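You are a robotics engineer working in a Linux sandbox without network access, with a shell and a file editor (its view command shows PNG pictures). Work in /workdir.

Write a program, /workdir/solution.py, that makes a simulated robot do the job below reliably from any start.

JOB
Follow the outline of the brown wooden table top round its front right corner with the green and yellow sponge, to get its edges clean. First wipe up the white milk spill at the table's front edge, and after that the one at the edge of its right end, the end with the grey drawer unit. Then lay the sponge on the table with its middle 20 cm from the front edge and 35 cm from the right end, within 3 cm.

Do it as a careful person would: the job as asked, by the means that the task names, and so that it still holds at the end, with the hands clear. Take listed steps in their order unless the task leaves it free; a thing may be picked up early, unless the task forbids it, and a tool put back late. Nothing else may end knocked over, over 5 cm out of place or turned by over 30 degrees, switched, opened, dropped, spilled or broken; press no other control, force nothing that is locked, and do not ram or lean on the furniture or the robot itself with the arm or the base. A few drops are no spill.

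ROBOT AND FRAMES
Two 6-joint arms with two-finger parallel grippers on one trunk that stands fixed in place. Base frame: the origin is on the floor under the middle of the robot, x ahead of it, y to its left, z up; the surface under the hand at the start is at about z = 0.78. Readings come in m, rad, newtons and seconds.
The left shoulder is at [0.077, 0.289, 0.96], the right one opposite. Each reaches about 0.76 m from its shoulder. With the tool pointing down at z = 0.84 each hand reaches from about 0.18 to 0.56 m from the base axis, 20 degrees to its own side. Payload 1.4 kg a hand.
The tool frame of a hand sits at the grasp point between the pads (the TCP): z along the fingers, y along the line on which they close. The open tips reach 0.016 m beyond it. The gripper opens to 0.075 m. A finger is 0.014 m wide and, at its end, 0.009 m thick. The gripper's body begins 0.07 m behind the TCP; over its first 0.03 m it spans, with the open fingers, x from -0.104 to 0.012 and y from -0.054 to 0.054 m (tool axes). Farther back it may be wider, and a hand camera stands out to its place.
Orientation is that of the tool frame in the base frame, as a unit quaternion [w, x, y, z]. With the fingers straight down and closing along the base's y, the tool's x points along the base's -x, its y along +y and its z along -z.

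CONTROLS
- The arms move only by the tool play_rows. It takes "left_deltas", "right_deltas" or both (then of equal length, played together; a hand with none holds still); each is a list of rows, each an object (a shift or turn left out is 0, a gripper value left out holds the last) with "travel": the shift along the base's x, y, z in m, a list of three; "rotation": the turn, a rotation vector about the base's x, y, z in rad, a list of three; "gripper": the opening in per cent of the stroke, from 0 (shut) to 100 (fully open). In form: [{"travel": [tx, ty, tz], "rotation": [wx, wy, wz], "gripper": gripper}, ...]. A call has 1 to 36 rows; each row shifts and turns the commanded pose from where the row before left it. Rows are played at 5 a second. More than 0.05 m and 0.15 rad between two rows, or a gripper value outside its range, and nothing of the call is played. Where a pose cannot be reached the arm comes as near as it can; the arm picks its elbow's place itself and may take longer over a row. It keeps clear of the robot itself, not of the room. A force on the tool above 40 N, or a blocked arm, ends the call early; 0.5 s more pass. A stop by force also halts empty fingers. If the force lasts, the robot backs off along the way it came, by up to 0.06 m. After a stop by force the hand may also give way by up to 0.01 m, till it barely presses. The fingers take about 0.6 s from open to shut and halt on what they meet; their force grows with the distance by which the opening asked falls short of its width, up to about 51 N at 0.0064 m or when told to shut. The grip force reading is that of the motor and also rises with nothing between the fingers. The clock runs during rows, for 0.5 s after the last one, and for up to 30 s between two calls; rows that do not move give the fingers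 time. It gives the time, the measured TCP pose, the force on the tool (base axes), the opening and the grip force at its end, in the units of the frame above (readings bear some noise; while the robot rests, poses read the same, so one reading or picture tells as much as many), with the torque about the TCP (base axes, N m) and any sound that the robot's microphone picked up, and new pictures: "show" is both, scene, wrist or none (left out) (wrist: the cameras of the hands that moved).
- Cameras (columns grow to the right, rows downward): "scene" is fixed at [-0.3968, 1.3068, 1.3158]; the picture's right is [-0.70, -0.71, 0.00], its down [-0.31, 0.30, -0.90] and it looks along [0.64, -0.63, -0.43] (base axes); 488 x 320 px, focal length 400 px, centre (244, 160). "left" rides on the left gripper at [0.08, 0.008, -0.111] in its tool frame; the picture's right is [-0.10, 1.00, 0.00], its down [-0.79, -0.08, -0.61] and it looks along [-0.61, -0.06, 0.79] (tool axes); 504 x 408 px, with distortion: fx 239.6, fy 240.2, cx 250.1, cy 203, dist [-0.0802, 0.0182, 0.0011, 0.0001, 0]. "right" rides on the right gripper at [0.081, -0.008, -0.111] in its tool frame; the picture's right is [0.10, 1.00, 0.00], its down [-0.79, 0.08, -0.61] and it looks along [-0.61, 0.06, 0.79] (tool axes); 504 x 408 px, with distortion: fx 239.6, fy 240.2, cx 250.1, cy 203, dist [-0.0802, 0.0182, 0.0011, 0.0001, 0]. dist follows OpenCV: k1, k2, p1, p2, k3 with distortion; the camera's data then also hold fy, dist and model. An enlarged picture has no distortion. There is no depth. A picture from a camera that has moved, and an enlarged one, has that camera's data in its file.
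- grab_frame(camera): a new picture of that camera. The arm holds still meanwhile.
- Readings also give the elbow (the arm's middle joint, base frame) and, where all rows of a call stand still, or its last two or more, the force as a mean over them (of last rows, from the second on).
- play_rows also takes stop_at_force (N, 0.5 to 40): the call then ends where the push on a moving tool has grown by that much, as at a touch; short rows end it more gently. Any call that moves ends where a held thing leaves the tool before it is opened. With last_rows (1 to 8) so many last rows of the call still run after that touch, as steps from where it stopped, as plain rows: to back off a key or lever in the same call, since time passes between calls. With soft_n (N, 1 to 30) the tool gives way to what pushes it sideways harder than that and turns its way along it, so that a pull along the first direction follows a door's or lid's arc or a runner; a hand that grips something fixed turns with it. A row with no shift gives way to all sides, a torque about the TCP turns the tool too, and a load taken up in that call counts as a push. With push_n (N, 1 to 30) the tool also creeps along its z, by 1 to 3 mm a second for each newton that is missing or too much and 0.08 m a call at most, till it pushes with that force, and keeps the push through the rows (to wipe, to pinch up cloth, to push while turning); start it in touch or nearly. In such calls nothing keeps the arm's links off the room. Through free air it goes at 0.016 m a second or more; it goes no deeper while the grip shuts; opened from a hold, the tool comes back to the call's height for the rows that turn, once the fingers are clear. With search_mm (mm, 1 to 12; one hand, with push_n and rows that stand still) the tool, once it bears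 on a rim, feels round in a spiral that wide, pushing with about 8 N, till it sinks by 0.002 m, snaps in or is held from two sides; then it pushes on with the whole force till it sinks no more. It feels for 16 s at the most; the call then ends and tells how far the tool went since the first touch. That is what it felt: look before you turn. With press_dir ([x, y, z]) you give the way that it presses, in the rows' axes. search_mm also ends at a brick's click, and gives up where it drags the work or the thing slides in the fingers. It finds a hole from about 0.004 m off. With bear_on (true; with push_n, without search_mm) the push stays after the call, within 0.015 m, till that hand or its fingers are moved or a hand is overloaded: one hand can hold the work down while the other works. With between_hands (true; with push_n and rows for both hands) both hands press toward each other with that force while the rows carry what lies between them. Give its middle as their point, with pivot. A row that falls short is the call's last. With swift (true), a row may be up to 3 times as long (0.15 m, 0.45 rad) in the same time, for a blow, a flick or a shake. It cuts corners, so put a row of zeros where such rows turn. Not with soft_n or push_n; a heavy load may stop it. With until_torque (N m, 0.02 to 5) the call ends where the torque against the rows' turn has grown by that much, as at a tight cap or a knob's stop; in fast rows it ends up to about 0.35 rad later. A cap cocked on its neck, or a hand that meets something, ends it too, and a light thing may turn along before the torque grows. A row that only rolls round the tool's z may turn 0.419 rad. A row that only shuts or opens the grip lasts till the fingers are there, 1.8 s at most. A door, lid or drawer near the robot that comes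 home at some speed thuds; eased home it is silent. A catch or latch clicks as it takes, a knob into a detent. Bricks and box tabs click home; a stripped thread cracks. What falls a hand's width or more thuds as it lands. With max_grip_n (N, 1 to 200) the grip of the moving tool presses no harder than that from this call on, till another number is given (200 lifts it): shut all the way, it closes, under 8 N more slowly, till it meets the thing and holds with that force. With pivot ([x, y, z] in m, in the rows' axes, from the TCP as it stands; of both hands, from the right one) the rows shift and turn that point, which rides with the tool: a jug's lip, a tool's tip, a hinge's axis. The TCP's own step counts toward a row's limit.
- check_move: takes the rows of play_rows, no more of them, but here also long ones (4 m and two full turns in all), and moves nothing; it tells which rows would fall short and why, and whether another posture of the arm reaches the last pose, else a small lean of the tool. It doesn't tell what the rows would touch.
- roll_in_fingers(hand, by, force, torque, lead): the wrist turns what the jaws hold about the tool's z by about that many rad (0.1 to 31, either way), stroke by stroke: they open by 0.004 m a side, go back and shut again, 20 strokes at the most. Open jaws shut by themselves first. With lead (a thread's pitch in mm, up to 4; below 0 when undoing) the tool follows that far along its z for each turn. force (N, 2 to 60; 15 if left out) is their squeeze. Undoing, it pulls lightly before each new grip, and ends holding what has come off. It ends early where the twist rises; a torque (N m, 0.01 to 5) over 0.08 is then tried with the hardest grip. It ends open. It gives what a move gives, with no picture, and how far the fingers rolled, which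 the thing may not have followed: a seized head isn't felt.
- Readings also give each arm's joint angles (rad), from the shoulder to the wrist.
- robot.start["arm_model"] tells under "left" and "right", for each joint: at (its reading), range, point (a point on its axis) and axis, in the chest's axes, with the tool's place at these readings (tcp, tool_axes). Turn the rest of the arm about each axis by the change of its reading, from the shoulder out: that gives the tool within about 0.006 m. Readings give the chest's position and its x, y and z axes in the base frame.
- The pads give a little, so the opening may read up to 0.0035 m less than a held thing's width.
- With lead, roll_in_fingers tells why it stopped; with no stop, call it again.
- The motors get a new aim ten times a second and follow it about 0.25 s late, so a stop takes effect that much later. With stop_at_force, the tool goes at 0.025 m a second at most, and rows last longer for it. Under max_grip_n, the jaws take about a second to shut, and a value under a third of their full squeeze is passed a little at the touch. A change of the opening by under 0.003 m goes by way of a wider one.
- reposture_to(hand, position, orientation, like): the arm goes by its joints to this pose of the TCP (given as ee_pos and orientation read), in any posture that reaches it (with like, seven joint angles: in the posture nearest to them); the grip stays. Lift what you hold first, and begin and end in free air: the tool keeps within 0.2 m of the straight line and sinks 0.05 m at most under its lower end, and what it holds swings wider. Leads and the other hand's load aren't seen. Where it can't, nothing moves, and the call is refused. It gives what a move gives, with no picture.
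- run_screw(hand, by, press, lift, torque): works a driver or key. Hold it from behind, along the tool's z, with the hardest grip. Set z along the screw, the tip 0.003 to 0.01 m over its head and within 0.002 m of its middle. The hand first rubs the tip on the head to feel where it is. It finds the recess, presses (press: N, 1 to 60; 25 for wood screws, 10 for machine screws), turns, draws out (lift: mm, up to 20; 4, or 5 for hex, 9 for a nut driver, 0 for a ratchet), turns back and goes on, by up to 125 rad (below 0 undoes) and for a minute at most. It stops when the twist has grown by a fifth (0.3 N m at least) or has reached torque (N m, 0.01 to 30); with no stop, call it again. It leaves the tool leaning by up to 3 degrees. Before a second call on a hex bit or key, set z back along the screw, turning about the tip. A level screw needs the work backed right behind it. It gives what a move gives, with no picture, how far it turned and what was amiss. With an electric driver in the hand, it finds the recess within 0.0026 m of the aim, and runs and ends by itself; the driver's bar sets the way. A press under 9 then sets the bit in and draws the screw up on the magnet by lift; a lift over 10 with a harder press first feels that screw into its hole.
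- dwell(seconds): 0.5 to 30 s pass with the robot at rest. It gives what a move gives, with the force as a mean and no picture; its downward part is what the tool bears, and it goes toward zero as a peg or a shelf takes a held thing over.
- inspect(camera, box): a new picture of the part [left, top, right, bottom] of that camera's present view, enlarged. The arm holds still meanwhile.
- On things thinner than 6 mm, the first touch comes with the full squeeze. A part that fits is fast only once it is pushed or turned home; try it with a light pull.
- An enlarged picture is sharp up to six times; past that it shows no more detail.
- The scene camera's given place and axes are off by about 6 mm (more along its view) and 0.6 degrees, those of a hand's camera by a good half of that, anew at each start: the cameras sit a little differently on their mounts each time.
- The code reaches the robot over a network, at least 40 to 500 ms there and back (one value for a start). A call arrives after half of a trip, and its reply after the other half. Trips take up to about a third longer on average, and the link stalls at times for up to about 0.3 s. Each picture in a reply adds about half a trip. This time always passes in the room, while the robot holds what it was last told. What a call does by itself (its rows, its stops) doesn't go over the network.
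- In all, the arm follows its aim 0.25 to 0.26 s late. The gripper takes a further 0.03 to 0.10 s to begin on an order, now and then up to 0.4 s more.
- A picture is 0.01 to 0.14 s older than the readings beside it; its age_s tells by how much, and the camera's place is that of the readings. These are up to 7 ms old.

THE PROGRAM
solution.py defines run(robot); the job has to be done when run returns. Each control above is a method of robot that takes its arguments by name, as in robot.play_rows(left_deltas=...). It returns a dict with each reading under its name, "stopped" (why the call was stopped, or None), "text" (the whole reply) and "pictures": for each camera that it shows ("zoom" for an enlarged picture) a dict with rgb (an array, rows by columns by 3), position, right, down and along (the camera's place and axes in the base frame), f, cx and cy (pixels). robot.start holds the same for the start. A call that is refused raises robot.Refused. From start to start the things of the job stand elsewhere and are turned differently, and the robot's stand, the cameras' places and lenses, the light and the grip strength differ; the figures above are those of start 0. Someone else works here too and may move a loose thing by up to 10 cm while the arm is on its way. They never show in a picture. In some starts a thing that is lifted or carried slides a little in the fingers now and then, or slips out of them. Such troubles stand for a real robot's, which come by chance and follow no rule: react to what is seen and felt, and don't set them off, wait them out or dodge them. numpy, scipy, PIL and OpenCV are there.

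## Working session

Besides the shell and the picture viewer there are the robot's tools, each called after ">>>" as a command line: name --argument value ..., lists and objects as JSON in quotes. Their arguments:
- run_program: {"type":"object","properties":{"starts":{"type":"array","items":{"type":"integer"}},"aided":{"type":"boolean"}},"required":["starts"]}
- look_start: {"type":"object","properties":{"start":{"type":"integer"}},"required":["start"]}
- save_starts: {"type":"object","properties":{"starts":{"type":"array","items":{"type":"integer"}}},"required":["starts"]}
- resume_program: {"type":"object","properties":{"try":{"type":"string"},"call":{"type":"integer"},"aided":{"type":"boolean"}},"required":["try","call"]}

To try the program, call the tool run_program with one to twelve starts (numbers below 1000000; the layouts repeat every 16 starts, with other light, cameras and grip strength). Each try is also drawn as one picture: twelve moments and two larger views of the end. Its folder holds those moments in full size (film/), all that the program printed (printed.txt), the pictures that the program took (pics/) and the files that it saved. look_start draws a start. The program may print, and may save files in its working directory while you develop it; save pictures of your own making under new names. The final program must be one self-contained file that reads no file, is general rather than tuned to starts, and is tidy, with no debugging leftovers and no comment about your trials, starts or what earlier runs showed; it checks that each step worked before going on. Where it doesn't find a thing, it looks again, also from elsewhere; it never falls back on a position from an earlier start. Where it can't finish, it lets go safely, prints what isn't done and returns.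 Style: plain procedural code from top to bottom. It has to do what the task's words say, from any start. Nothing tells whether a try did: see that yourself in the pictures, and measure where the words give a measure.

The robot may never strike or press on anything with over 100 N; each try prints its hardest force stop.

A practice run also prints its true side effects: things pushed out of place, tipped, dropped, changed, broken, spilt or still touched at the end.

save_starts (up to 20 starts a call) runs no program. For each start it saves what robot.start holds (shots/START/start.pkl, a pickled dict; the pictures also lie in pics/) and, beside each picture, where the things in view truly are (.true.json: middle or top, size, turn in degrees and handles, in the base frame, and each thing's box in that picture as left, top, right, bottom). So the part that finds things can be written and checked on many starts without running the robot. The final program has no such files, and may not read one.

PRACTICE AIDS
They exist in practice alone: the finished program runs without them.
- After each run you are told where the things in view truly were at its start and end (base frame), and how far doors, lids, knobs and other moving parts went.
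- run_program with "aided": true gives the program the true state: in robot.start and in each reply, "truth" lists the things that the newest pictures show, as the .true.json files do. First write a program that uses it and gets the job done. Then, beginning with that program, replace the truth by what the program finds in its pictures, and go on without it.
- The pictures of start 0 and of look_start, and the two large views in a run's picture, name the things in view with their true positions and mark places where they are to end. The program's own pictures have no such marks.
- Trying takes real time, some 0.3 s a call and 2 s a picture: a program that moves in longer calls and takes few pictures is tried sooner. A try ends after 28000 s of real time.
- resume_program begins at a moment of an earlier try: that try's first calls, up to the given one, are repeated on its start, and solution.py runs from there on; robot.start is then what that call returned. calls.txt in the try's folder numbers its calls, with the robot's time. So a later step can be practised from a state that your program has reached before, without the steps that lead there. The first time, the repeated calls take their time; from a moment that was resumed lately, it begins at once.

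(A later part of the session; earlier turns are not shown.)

View /workdir/dev/m_right0.png

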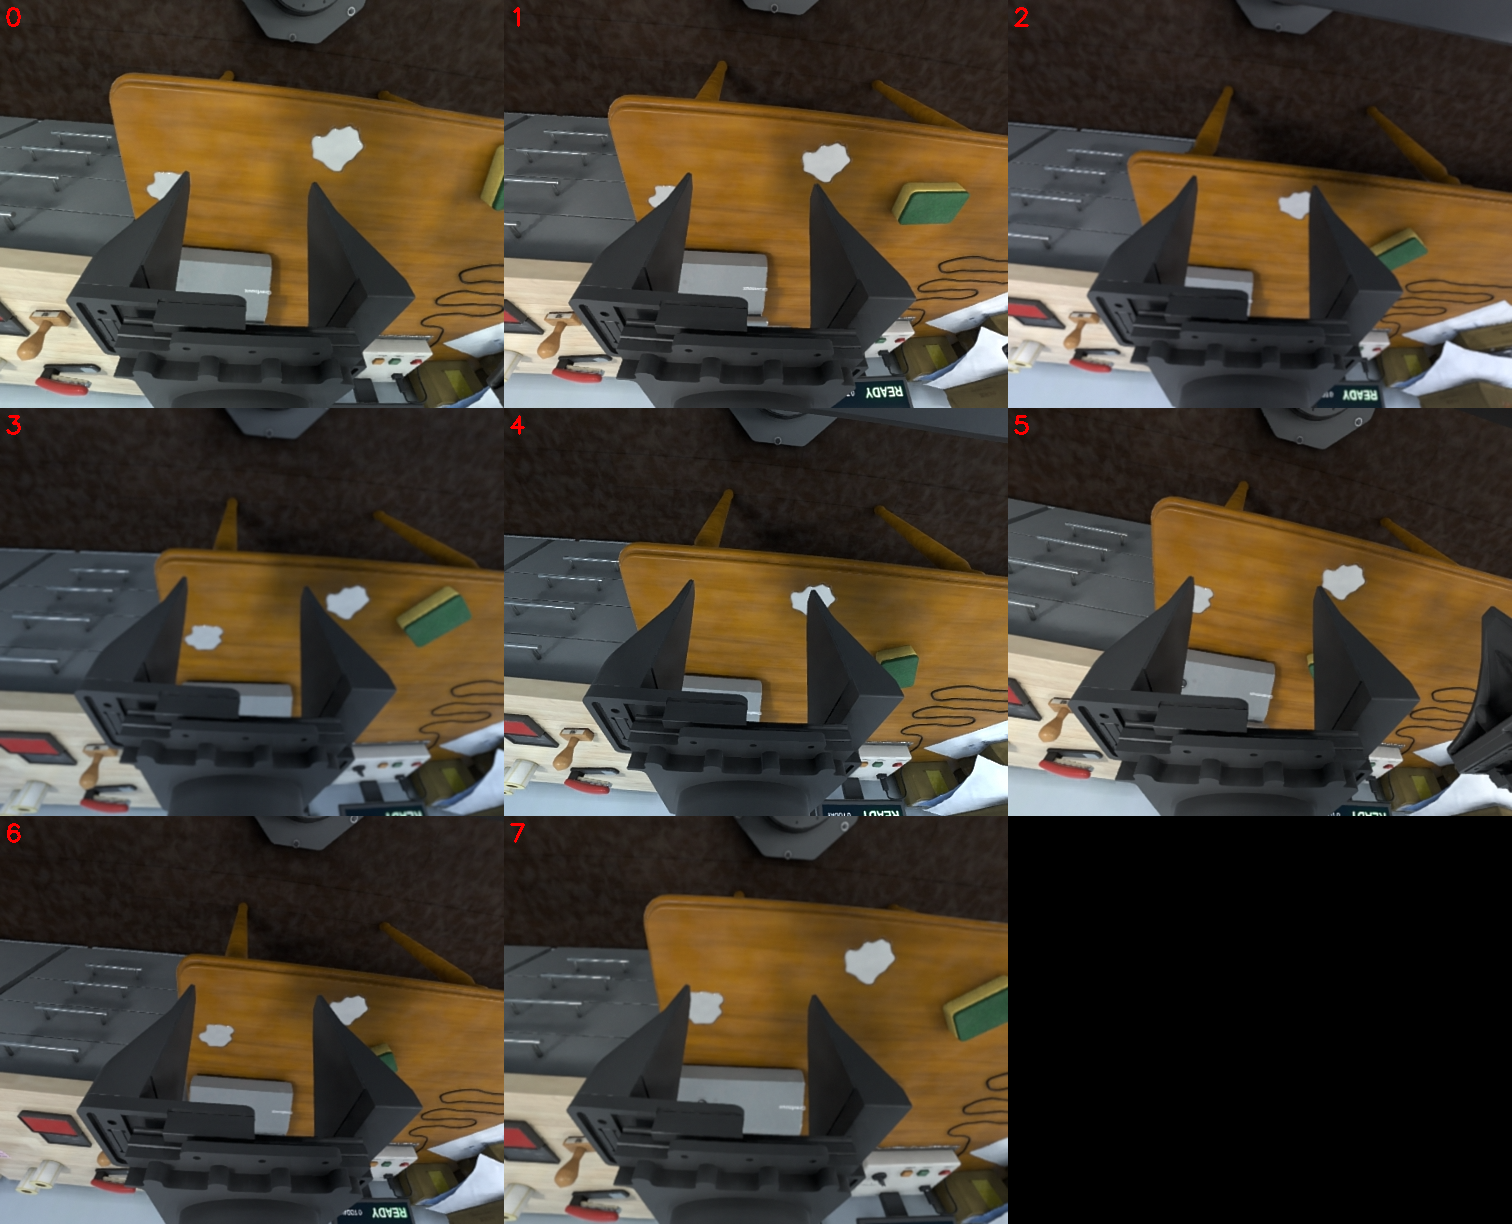

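View /workdir/dev/m_right1.png

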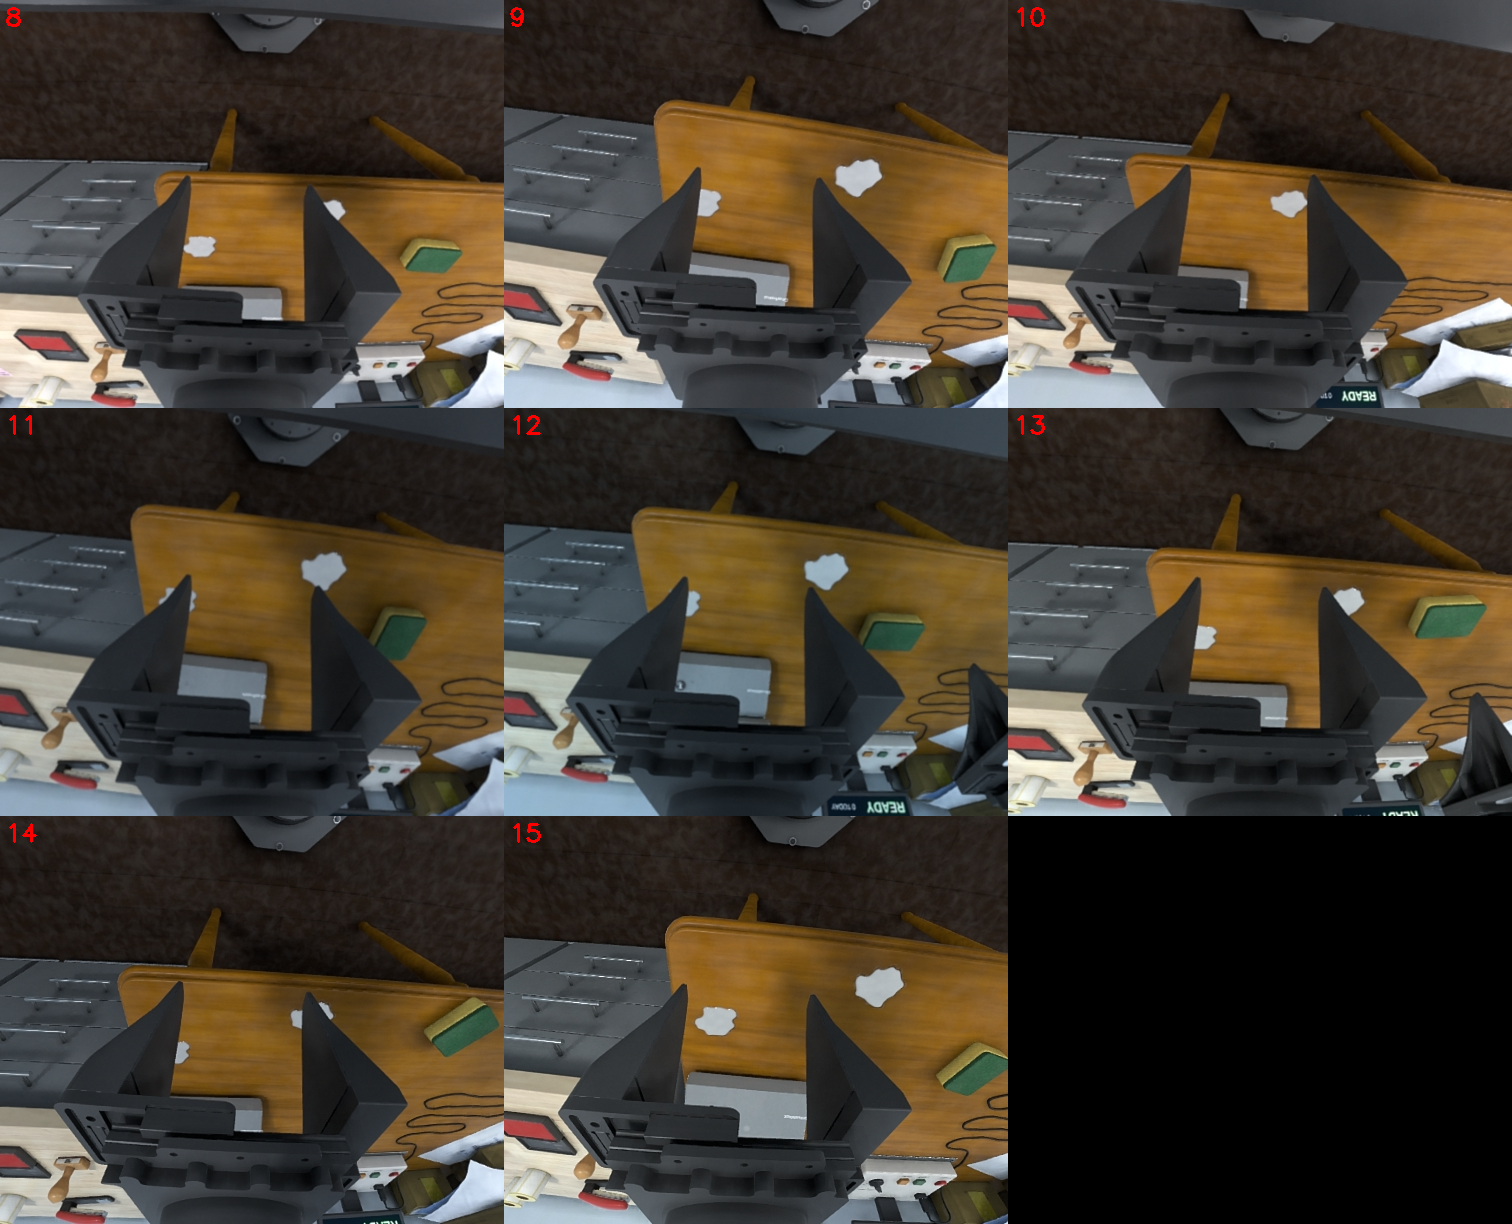

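View /workdir/dev/m_left0.png

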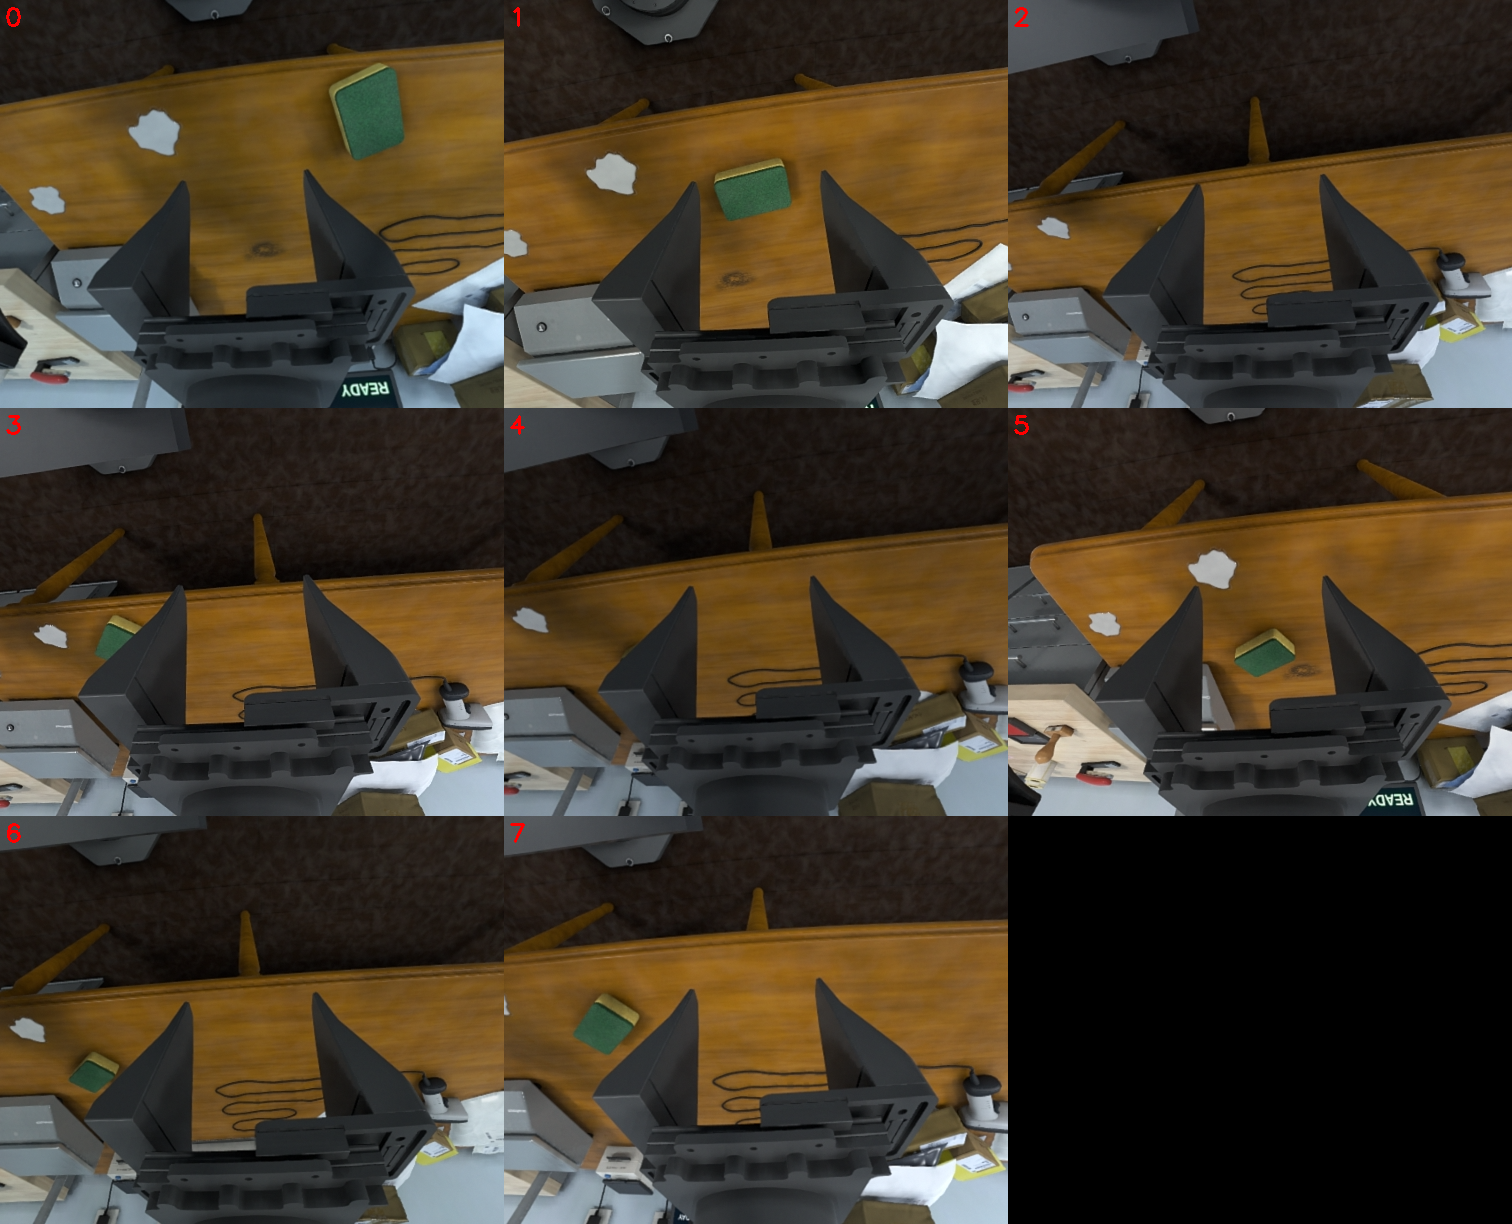

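View /workdir/dev/m_left1.png

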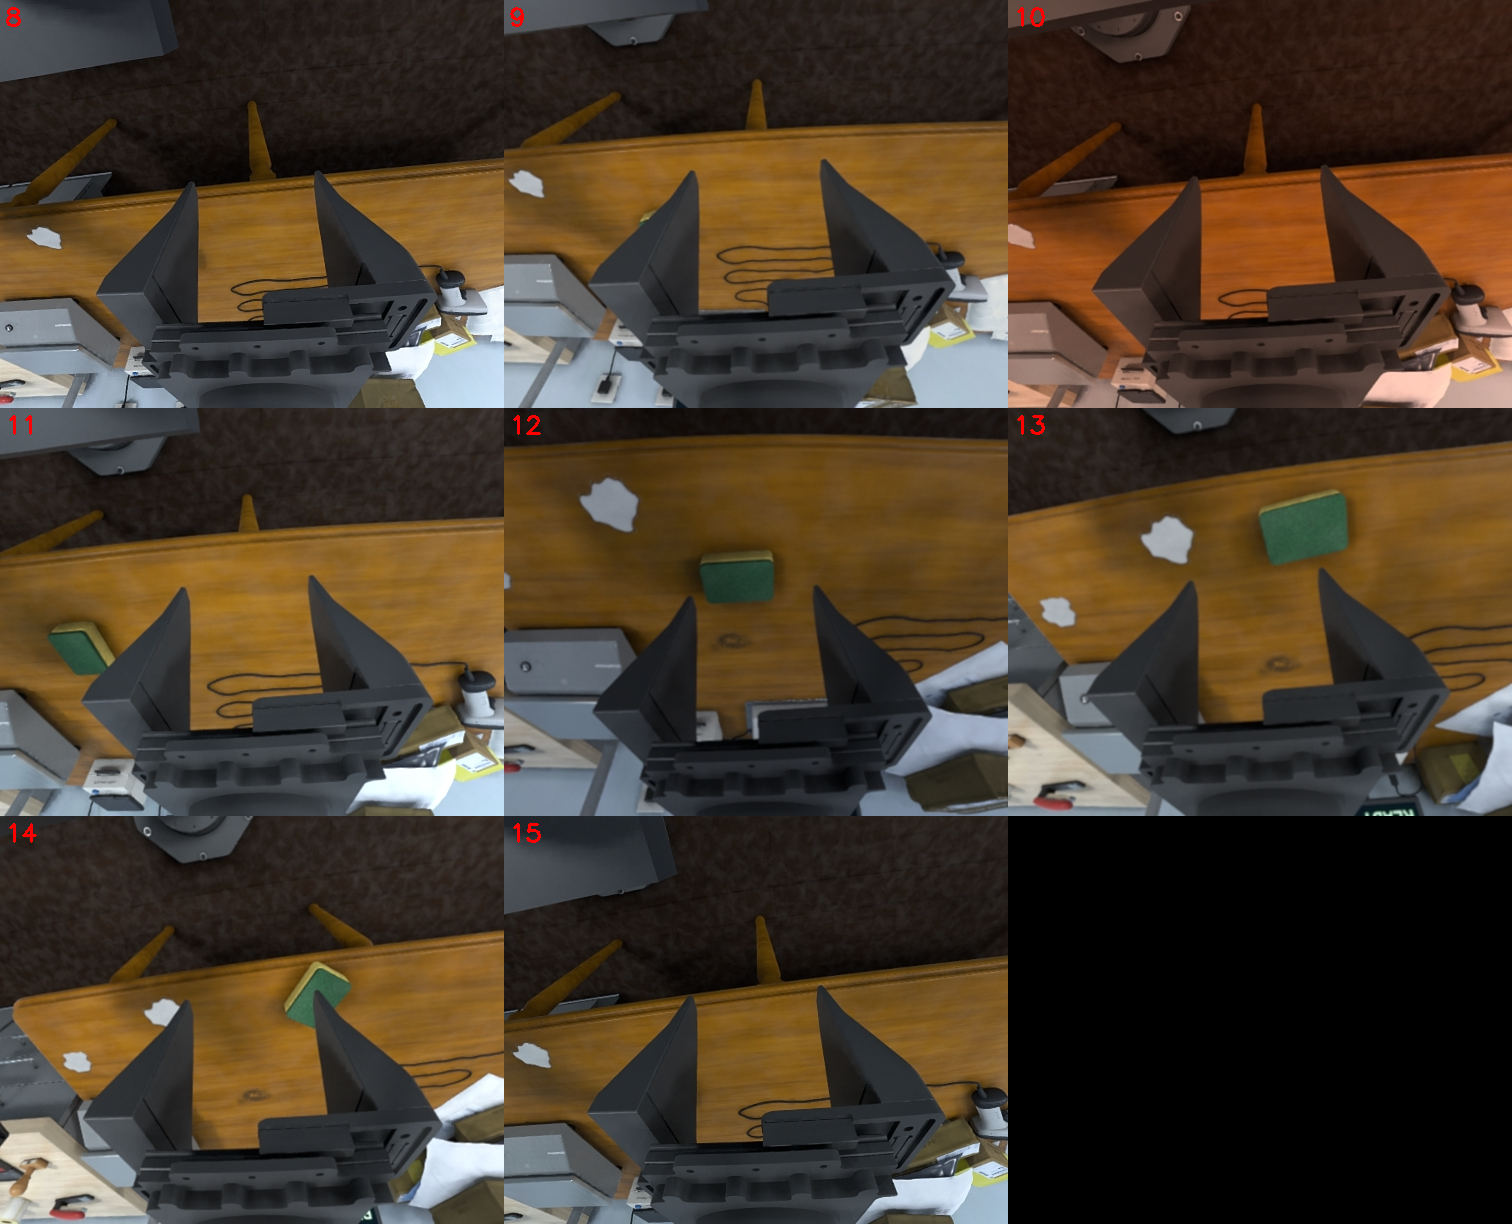

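View /workdir/dev/m_scene0.png

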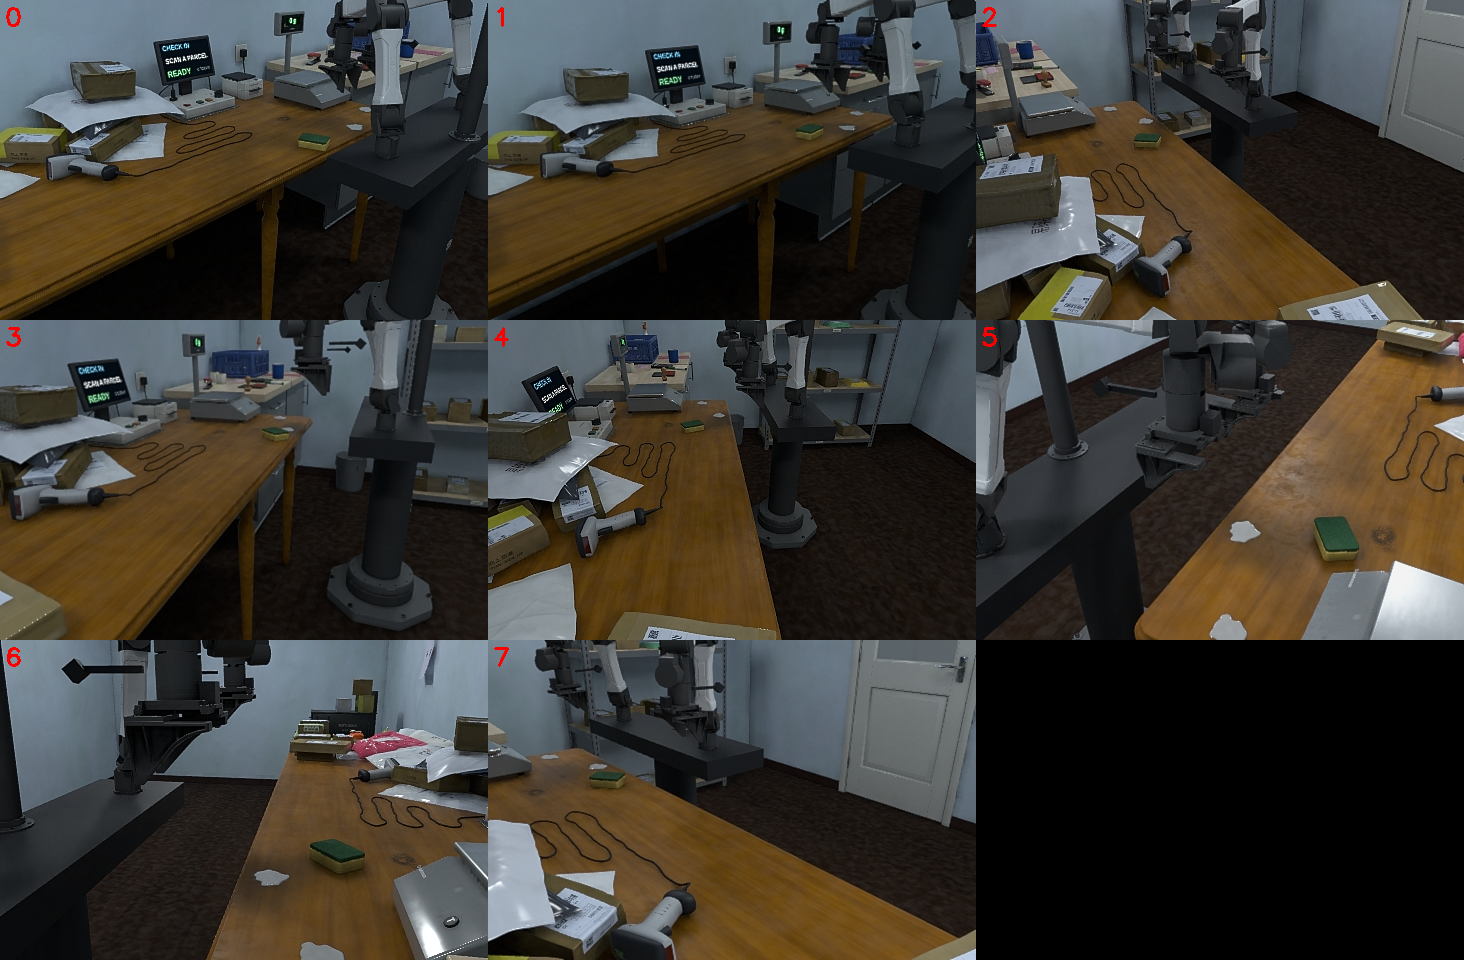

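```bash
cd /workdir; cat > dev/common.py <<'E'
import pickle,json,numpy as np,cv2
from scipy.spatial.transform import Rotation as Rot
def load(i): return pickle.load(open(f'/workdir/shots/{i}/start.pkl','rb'))
def truth(i):
    t=json.load(open(f'/workdir/shots/{i}/pics/000_scene.true.json'))['things']
    return {a['name']:a for a in t}
def corner(i):
    t=truth(i)['table front strip']['top']; return np.array([t[0]-0.13,t[1]-0.87])
def proj(p,P,R=None,C=None):
    R=np.array([p['right'],p['down'],p['along']]).T if R is None else R
    C=p['position'] if C is None else C
    q=(np.asarray(P)-C)@R
    z=np.maximum(q[...,2],1e-3)
    x=q[...,0]/z;y=q[...,1]/z
    d=p.get('dist',np.zeros(5)); r2=np.minimum(x*x+y*y,4)
    k=1+d[0]*r2+d[1]*r2*r2+d[4]*r2**3
    xd=x*k+2*d[2]*x*y+d[3]*(r2+2*x*x); yd=y*k+d[2]*(r2+2*y*y)+2*d[3]*x*y
    return np.stack([p['f']*xd+p['cx'],p.get('fy',p['f'])*yd+p['cy']],-1)
def topview(p,x0,x1,y0,y1,res=0.001,z=0.78,R=None,C=None):
    xs=np.arange(x1,x0,-res);ys=np.arange(y1,y0,-res)
    X,Y=np.meshgrid(xs,ys,indexing='ij')
    uv=proj(p,np.stack([X,Y,X*0+z],-1),R,C).astype(np.float32)
    return cv2.remap(np.asarray(p['rgb']),uv[...,0],uv[...,1],cv2.INTER_LINEAR)
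E
cd dev; python3 -c "
from common import *
ims=[]
for i in range(16):
    s=load(i);c=corner(i);t=truth(i)['sponge']
    print(i,c.round(3),'sp rel',(np.array(t['centre'][:2])-c).round(3),s['left_ee_pos'],s['right_ee_pos'],s['left_orientation'],s['right_orientation'],s['chest position'],s['pictures']['right']['f'],s['pictures']['right']['dist'],s['pictures']['scene']['position'])
    im=topview(s['pictures']['right'],c[0]-0.08,c[0]+0.36,c[1]-0.1,c[1]+0.65,0.002).copy()
    f=lambda x,y:(int((c[1]+0.65-y)/0.002),int((c[0]+0.36-x)/0.002))
    cv2.line(im,f(c[0],c[1]),f(c[0],c[1]+1),(0,255,255));cv2.line(im,f(c[0],c[1]),f(c[0]+1,c[1]),(0,255,255))
    cv2.putText(im,str(i),(5,25),0,0.8,(255,0,0),2)
    ims.append(im[:220,:375,::-1])
cv2.imwrite('top.png',np.vstack([np.hstack(ims[r*4:r*4+4]) for r in range(4)]))
"
```

```text
0 [ 0.277 -0.32 ] sp rel [0.063 0.566] [0.3158, 0.1057, 0.9688] [0.3053, -0.1322, 0.9684] [-0.001, 0.002, 1.0, -0.003] [0.0, -0.001, 1.0, 0.004] [0.0001, 0.0, 0.9599] 239.6 [-0.0802  0.0182  0.0011  0.0001  0.    ] [-0.3968  1.3068  1.3158]
1 [ 0.327 -0.27 ] sp rel [0.112 0.484] [0.3373, 0.2093, 0.9691] [0.3176, -0.095, 0.969] [0.008, 0.0, 1.0, 0.002] [-0.003, -0.002, 1.0, -0.002] [0.0001, -0.0001, 0.96] 239.6 [-0.0802  0.0182  0.0011  0.0001  0.    ] [-0.3441  1.3931  1.2188]
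2 [ 0.377 -0.27 ] sp rel [0.146 0.527] [0.2492, 0.479, 1.0276] [0.2661, -0.0656, 0.9948] [-0.001, -0.002, 1.0, 0.004] [0.003, -0.001, 1.0, -0.002] [0.0001, -0.0001, 0.96] 239.6 [-0.0802  0.0182  0.0011  0.0001  0.    ] [1.0677 1.7464 1.5144]
3 [ 0.377 -0.22 ] sp rel [0.076 0.448] [0.2368, 0.4892, 1.0088] [0.3211, -0.0916, 0.9685] [-0.002, -0.001, 1.0, 0.005] [0.003, -0.003, 1.0, 0.002] [-0.0001, 0.0, 0.96] 239.6 [-0.0802  0.0182  0.0011  0.0001  0.    ] [0.0808 1.6459 1.1616]
4 [ 0.327 -0.27 ] sp rel [0.197 0.493] [0.2511, 0.4783, 0.9879] [0.2642, -0.0693, 0.9687] [-0.003, -0.001, 1.0, 0.007] [0.003, -0.001, 1.0, 0.001] [0.0, 0.0, 0.96] 239.6 [-0.0802  0.0182  0.0011  0.0001  0.    ] [0.4495 1.602  1.3112]
5 [ 0.327 -0.27 ] sp rel [0.236 0.353] [0.3098, 0.1217, 0.9694] [0.3113, -0.1188, 0.9988] [-0.001, 0.002, 1.0, 0.005] [0.001, 0.006, 1.0, 0.003] [-0.0001, -0.0, 0.96] 239.6 [-0.0802  0.0182  0.0011  0.0001  0.    ] [ 0.673  -0.597   1.3798]
6 [ 0.377 -0.27 ] sp rel [0.183 0.385] [0.2597, 0.4634, 1.0244] [0.2951, -0.1558, 1.0092] [0.001, -0.002, 1.0, 0.006] [0.0, 0.0, 1.0, 0.003] [0.0001, 0.0002, 0.9599] 239.6 [-0.0802  0.0182  0.0011  0.0001  0.    ] [ 0.5102 -0.7033  1.1117]
7 [ 0.277 -0.27 ] sp rel [0.119 0.495] [0.2484, 0.4794, 0.9676] [0.3076, -0.1281, 0.969] [-0.002, -0.002, 1.0, 0.007] [0.001, -0.002, 1.0, 0.005] [-0.0, 0.0001, 0.96] 239.6 [-0.0802  0.0182  0.0011  0.0001  0.    ] [0.9329 1.4466 1.2385]
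8 [ 0.377 -0.22 ] sp rel [0.151 0.532] [0.2307, 0.4955, 0.9924] [0.2673, -0.0566, 0.9935] [-0.001, -0.002, 1.0, 0.006] [0.004, -0.001, 1.0, 0.001] [0.0001, -0.0001, 0.96] 239.6 [-0.0802  0.0182  0.0011  0.0001  0.    ] [-0.7853  1.4746  1.2126]
9 [ 0.327 -0.27 ] sp rel [0.186 0.552] [0.248, 0.4868, 1.029] [0.3125, -0.1157, 0.9688] [0.001, -0.001, 1.0, 0.005] [0.001, 0.0, 1.0, 0.004] [0.0, -0.0001, 0.96] 239.6 [-0.0802  0.0182  0.0011  0.0001  0.    ] [0.1272 1.5608 1.3668]
10 [ 0.377 -0.32 ] sp rel [0.221 0.472] [0.2677, 0.4536, 0.9668] [0.2523, -0.1023, 1.0152] [-0.004, -0.001, 1.0, 0.004] [0.0, -0.001, 1.0, 0.004] [0.0, -0.0, 0.96] 239.6 [-0.0802  0.0182  0.0011  0.0001  0.    ] [ 0.7316 -0.648   1.3283]
11 [ 0.277 -0.27 ] sp rel [0.158 0.451] [0.253, 0.4735, 0.9667] [0.2653, -0.0673, 1.0096] [-0.003, -0.001, 1.0, 0.005] [0.004, -0.001, 1.0, 0.005] [0.0, -0.0001, 0.9599] 239.6 [-0.0802  0.0182  0.0011  0.0001  0.    ] [0.8669 1.4683 1.294 ]
12 [ 0.277 -0.27 ] sp rel [0.162 0.445] [0.3407, 0.1983, 0.9696] [0.2582, -0.0912, 1.0013] [-0.003, 0.003, 1.0, -0.004] [0.003, -0.001, 1.0, -0.001] [-0.0001, -0.0001, 0.9599] 239.6 [-0.0802  0.0182  0.0011  0.0001  0.    ] [-0.3675  1.7569  1.459 ]
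13 [ 0.327 -0.22 ] sp rel [0.065 0.47 ] [0.3727, 0.1957, 0.9689] [0.2647, -0.0669, 0.9682] [0.004, 0.001, 1.0, 0.001] [0.002, -0.002, 1.0, 0.0] [-0.0001, 0.0001, 0.9601] 239.6 [-0.0802  0.0182  0.0011  0.0001  0.    ] [-0.5851  1.6171  1.5069]
14 [ 0.377 -0.32 ] sp rel [0.058 0.557] [0.3029, 0.1384, 1.0194] [0.3008, -0.144, 0.9682] [0.001, 0.002, 1.0, -0.004] [0.0, 0.001, 1.0, 0.003] [-0.0, 0.0002, 0.9601] 239.6 [-0.0802  0.0182  0.0011  0.0001  0.    ] [-0.034   1.5076  1.1544]
15 [ 0.327 -0.22 ] sp rel [0.195 0.52 ] [0.2302, 0.4997, 0.9672] [0.3206, -0.0915, 0.9691] [-0.001, -0.002, 1.0, 0.005] [0.002, -0.001, 1.0, 0.006] [-0.0002, -0.0001, 0.96] 239.6 [-0.0802  0.0182  0.0011  0.0001  0.    ] [0.7177 1.6327 1.1748]
```

View /workdir/dev/top.png

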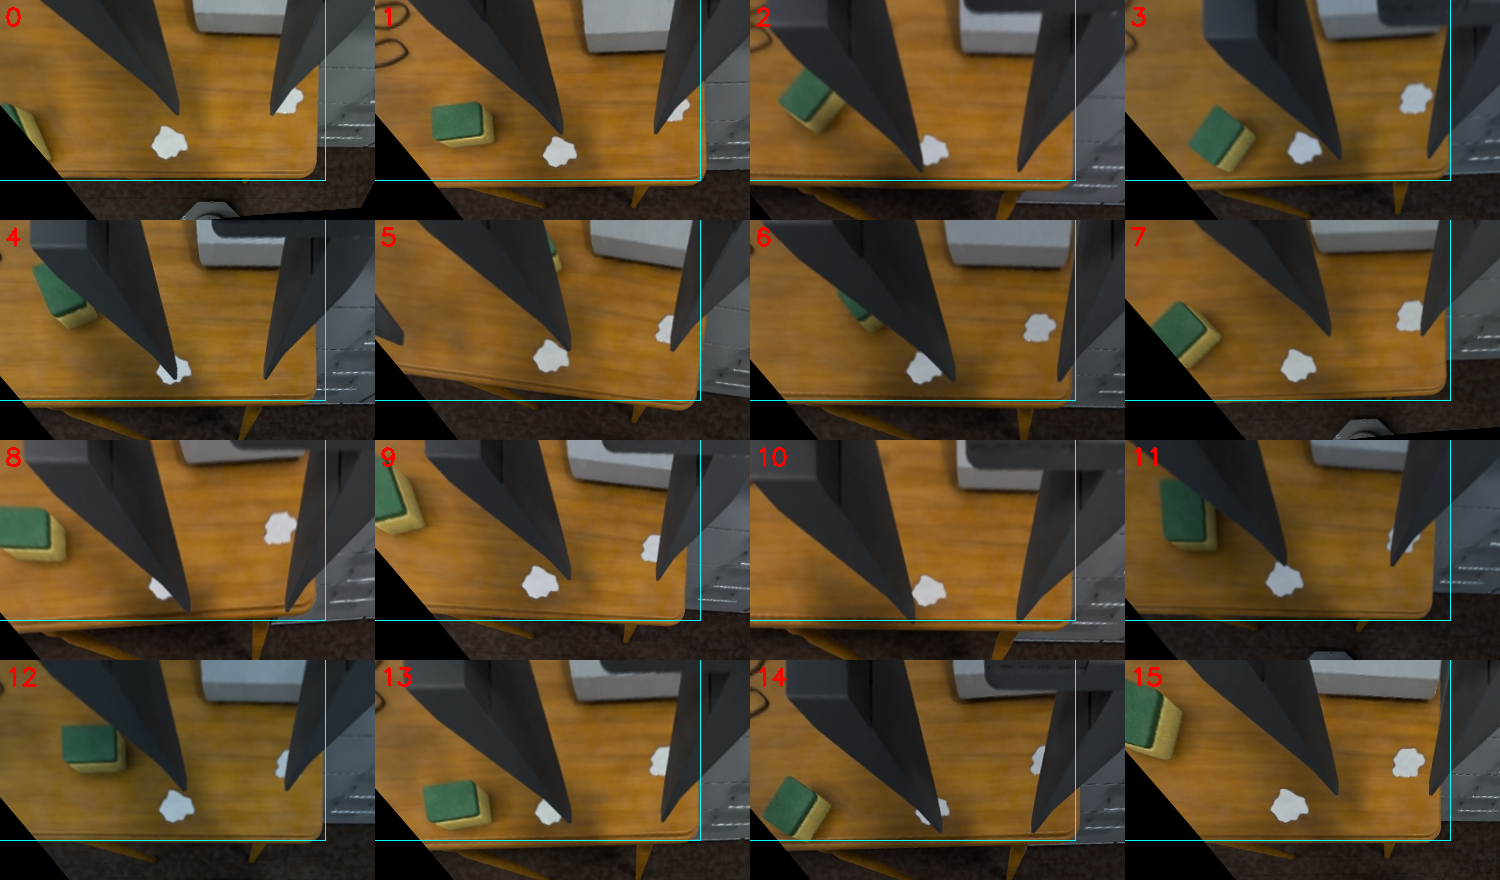

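>>> look_start --start 5

```text
time_s: 0.0
left_ee_pos: [0.3098, 0.1217, 0.9694]
left_orientation: [-0.001, 0.002, 1.0, 0.005]
left_contact_force: [-0.4, -0.2, -0.2]
left_moment: [0.02, -0.05, -0.02]
left_gripper_width: 0.0749
left_grip_force: 0.1
left_joint angles: [0.55, 0.281, 0.0, 1.548, 1.321, 1.578, 0.546]
left_elbow: [0.1383, 0.2511, 1.2136]
right_ee_pos: [0.3113, -0.1188, 0.9988]
right_orientation: [0.001, 0.006, 1.0, 0.003]
right_contact_force: [-0.8, 1.0, -0.1]
right_moment: [-0.01, -0.03, -0.01]
right_gripper_width: 0.0748
right_grip_force: 0.0
right_joint angles: [0.548, 0.284, 0.0, 1.424, 1.428, 1.566, 0.559]
right_elbow: [0.1409, -0.2522, 1.2127]
chest position: [-0.0001, -0.0, 0.96]
chest axes: [[1.0, -0.0002, 0.0], [0.0002, 1.0, 0.0], [0.0, 0.0, 1.0]]
pictures: runs/002_start5/pics/000_scene.png, runs/002_start5/pics/000_right.png, runs/002_start5/pics/000_left.png
```

View /workdir/runs/002_start5/pics/000_scene.png

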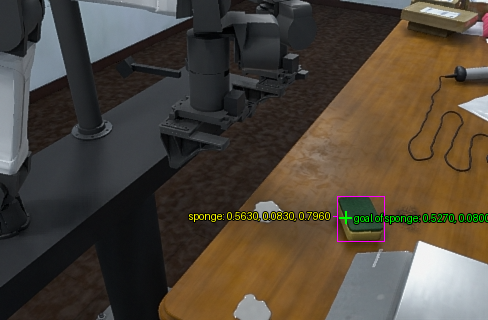

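```bash
cd /workdir/dev; cat > kin.py <<'E'
import numpy as np
from scipy.spatial.transform import Rotation as Rot
J=[0,1,3,4,5,6]
def rotm(v): return Rot.from_rotvec(v).as_matrix()
def axrot(a,t):
    K=np.array([[0,-a[2],a[1]],[a[2],0,-a[0]],[-a[1],a[0],0]])
    return np.eye(3)+np.sin(t)*K+(1-np.cos(t))*K@K
def model(s,h):
    m=s['arm_model'][h]; c=np.array(s['chest position'])
    ax=np.array(m['axis'])[J]; ax/=np.linalg.norm(ax,axis=1)[:,None]
    return dict(at=np.array(m['at'])[J],rng=np.array(m['range'])[J],pt=np.array(m['point'])[J]+c,ax=ax,tcp=np.array(m['tcp'])+c,R=Rot.from_matrix(np.array(m['tool_axes']).T).as_matrix())
def fk(m,q):
    R=np.eye(3);t=np.zeros(3);axs=[];pts=[]
    for a,p,d in zip(m['ax'],m['pt'],q-m['at']):
        axs.append(R@a);pts.append(R@p+t)
        Q=axrot(a,d); t=t+R@(p-Q@p); R=R@Q
    P=R@m['tcp']+t; axs=np.array(axs);pts=np.array(pts)
    Jm=np.vstack([np.cross(axs,P-pts).T,axs.T])
    return P,R@m['R'],Jm
def ik(m,P,R,q=None):
    q=m['at'].copy() if q is None else q.copy()
    for i in range(60):
        p,r,Jm=fk(m,q)
        e=np.r_[P-p,0.3*Rot.from_matrix(R@r.T).as_rotvec()]
        if np.linalg.norm(e)<2e-4: break
        Jm[3:]*=0.3
        d=Jm.T@np.linalg.solve(Jm@Jm.T+1e-4*np.eye(6),e)
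        q=np.clip(q+d*min(1,0.4/np.abs(d).max()),m['rng'][:,0],m['rng'][:,1])
    return q,np.linalg.norm(e)
DOWN=np.diag([-1.,1,-1])
def ori(yaw,tilt=0,roll=0):
    return Rot.from_euler('ZYX',[yaw,-tilt,roll],degrees=True).as_matrix()@DOWN
E
python3 -c "
from common import *; from kin import *
np.set_printoptions(precision=2,suppress=True)
s=load(0);m=model(s,'right');ml=model(s,'left')
s5=load(5); print(fk(m,np.array(s5['right_joint angles'])[J])[:2],s5['right_ee_pos'])
for P,y,t in [((0.3,-0.1,1.1),0,0),((0.3,-0.1,1.1),0,15),((0.35,-0.1,1.1),0,10),((0.4,-0.1,1.1),0,0),((0.4,-0.1,1.05),0,0),((0.3,-0.1,1.05),0,0),((0.3,-0.1,1.15),0,20),((0.44,0.1,0.8),45,25),((0.44,0.14,0.8),45,30),((0.44,0.14,0.8),0,30),((0.44,0.14,0.8),90,30),((0.32,-0.28,0.8),0,30),((0.32,-0.28,0.8),45,30),((0.32,-0.28,0.8),90,30),((0.55,-0.27,0.8),0,30),((0.577,0.03,0.8),30,35),((0.55,0.10,0.8),40,35)]:
    print(P,y,t,*ik(m,np.array(P),ori(y,t)))
"
```

```text
(array([ 0.31, -0.12,  1.  ]), array([[-1.  ,  0.01,  0.  ],
       [ 0.01,  1.  ,  0.01],
       [-0.  ,  0.01, -1.  ]])) [0.3113, -0.1188, 0.9988]
(0.3, -0.1, 1.1) 0 0 [0.61 0.64 0.22 1.54 1.57 0.61] 0.23801567450275954
(0.3, -0.1, 1.1) 0 15 [0.7  0.23 1.04 1.54 1.74 0.68] 0.051050586545148734
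(0.35, -0.1, 1.1) 0 10 [0.58 0.66 0.26 1.54 1.67 0.57] 0.17192509969246547
(0.4, -0.1, 1.1) 0 0 [0.48 0.84 0.03 1.54 1.57 0.48] 0.19671972390331396
(0.4, -0.1, 1.05) 0 0 [0.48 0.9  0.16 1.54 1.57 0.48] 0.12515853440632424
(0.3, -0.1, 1.05) 0 0 [0.61 0.35 1.12 1.54 1.57 0.61] 0.052277051584667646
(0.3, -0.1, 1.15) 0 20 [0.73 0.49 0.21 1.54 1.8  0.7 ] 0.22024608572499513
(0.44, 0.1, 0.8) 45 25 [0.81 1.02 1.03 0.65 1.58 0.02] 0.0001062592490330747
(0.44, 0.14, 0.8) 45 30 [0.86 1.08 0.94 0.59 1.61 0.07] 9.739252656812565e-06
(0.44, 0.14, 0.8) 0 30 [0.92 1.33 0.42 1.05 1.98 0.85] 8.571691872739261e-05
(0.44, 0.14, 0.8) 90 30 [ 0.8   1.22  0.66  0.87  1.22 -0.69] 4.063576830648102e-05
(0.32, -0.28, 0.8) 0 30 [ 0.09 -0.01  2.7  -0.07  1.62  0.08] 2.654131608473321e-05
(0.32, -0.28, 0.8) 45 30 [-0.05  0.05  2.6   0.12  1.19 -0.77] 5.32632699485752e-05
(0.32, -0.28, 0.8) 90 30 [-0.1   0.25  2.34  0.61  1.05 -1.68] 1.826855279033123e-05
(0.55, -0.27, 0.8) 0 30 [0.07 0.71 1.64 0.27 1.6  0.06] 0.0001479194918979469
(0.577, 0.03, 0.8) 30 35 [0.57 1.17 0.81 0.55 1.6  0.04] 2.4366558061535964e-05
(0.55, 0.1, 0.8) 40 35 [ 0.68  1.37  0.41  0.75  1.56 -0.01] 7.210712918864388e-05
```

```bash
cd /workdir; cat > dev/base.py <<'E'
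import pickle
import numpy as np
from scipy.spatial.transform import Rotation as Rot
DOWN=np.diag([-1.,1,-1])
LOG=[]
S={}
def ori(yaw,tilt=0,roll=0):
    return Rot.from_euler('ZYX',[yaw,-tilt,roll],degrees=True).as_matrix()@DOWN
def note(tag,r):
    LOG.append((tag,r)); S['r']=r
    if r.get('stopped'): print('STOP',tag,r['stopped'])
    return r
def pose(h):
    r=S['r'];w,x,y,z=r[h+'_orientation']
    return np.array(r[h+'_ee_pos']),Rot.from_quat([x,y,z,w]).as_matrix()
def step(robot,h,d,w=(0,0,0),v=0.035,tag='step',grip=None,**kw):
    d=np.array(d,float);w=np.array(w,float)
    n=int(max(1,np.ceil(np.linalg.norm(d)/v),np.ceil(np.linalg.norm(w)/0.12)))
    rows=[{'travel':(d/n).tolist(),'rotation':(w/n).tolist()} for i in range(n)]
    if grip is not None: rows[0]['gripper']=grip
    return note(tag,robot.play_rows(**{h+'_deltas':rows},**kw))
def go(robot,h,P,R,tag='go',**kw):
    p,r=pose(h)
    res=step(robot,h,np.array(P)-p,Rot.from_matrix(R@r.T).as_rotvec(),tag=tag,**kw)
    p,r=pose(h)
    print(tag,h,'t',res['time_s'],'err mm',((p-P)*1000).round(1),'deg',np.degrees(Rot.from_matrix(r@R.T).as_rotvec()).round(1),'F',res[h+'_contact_force'])
    return res
def save(): pickle.dump(LOG,open('log.pkl','wb'))
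E
cat dev/base.py > solution.py; cat >> solution.py <<'E'
def run(robot):
    note('start',robot.start)
    t={a['name']:a for a in robot.start['truth']} if isinstance(robot.start['truth'],list) else {a['name']:a for a in robot.start['truth']['things']}
    c=np.array(t['table front strip']['top'][:2])-[0.13,0.87]
    go(robot,'left',[0.25,0.45,1.0],ori(0))
    for (x,y,z,yaw,tilt) in [(0.0,0.2,1.0,0,0),(0.0,0.3,1.06,0,15),(0.0,0.05,1.0,0,0),(0.06,0.2,1.0,35,0),(0.06,0.2,1.0,-35,0),(0.06,0.2,0.92,0,0),(0.06,0.2,0.92,20,25),(0.1,0.35,0.92,40,25),(0.02,0.05,0.92,0,25)]:
        go(robot,'right',[c[0]+x,c[1]+y,z],ori(yaw,tilt),tag='view',show='wrist')
    go(robot,'right',[0.25,-0.4,1.0],ori(0))
    for (x,y,z,yaw,tilt) in [(0.0,0.5,1.0,0,0),(0.0,0.35,1.06,0,15),(0.0,0.3,1.0,-20,0),(0.06,0.4,1.0,35,0),(0.06,0.4,1.0,-50,0),(0.06,0.4,0.92,0,0),(0.06,0.4,0.92,-20,25),(0.1,0.3,0.92,-40,25),(0.0,0.5,0.92,0,25)]:
        go(robot,'left',[c[0]+x,c[1]+y,z],ori(yaw,tilt),tag='view',show='wrist')
    print(S['r']['text'])
    save()
E
```

```text
(no output)
```

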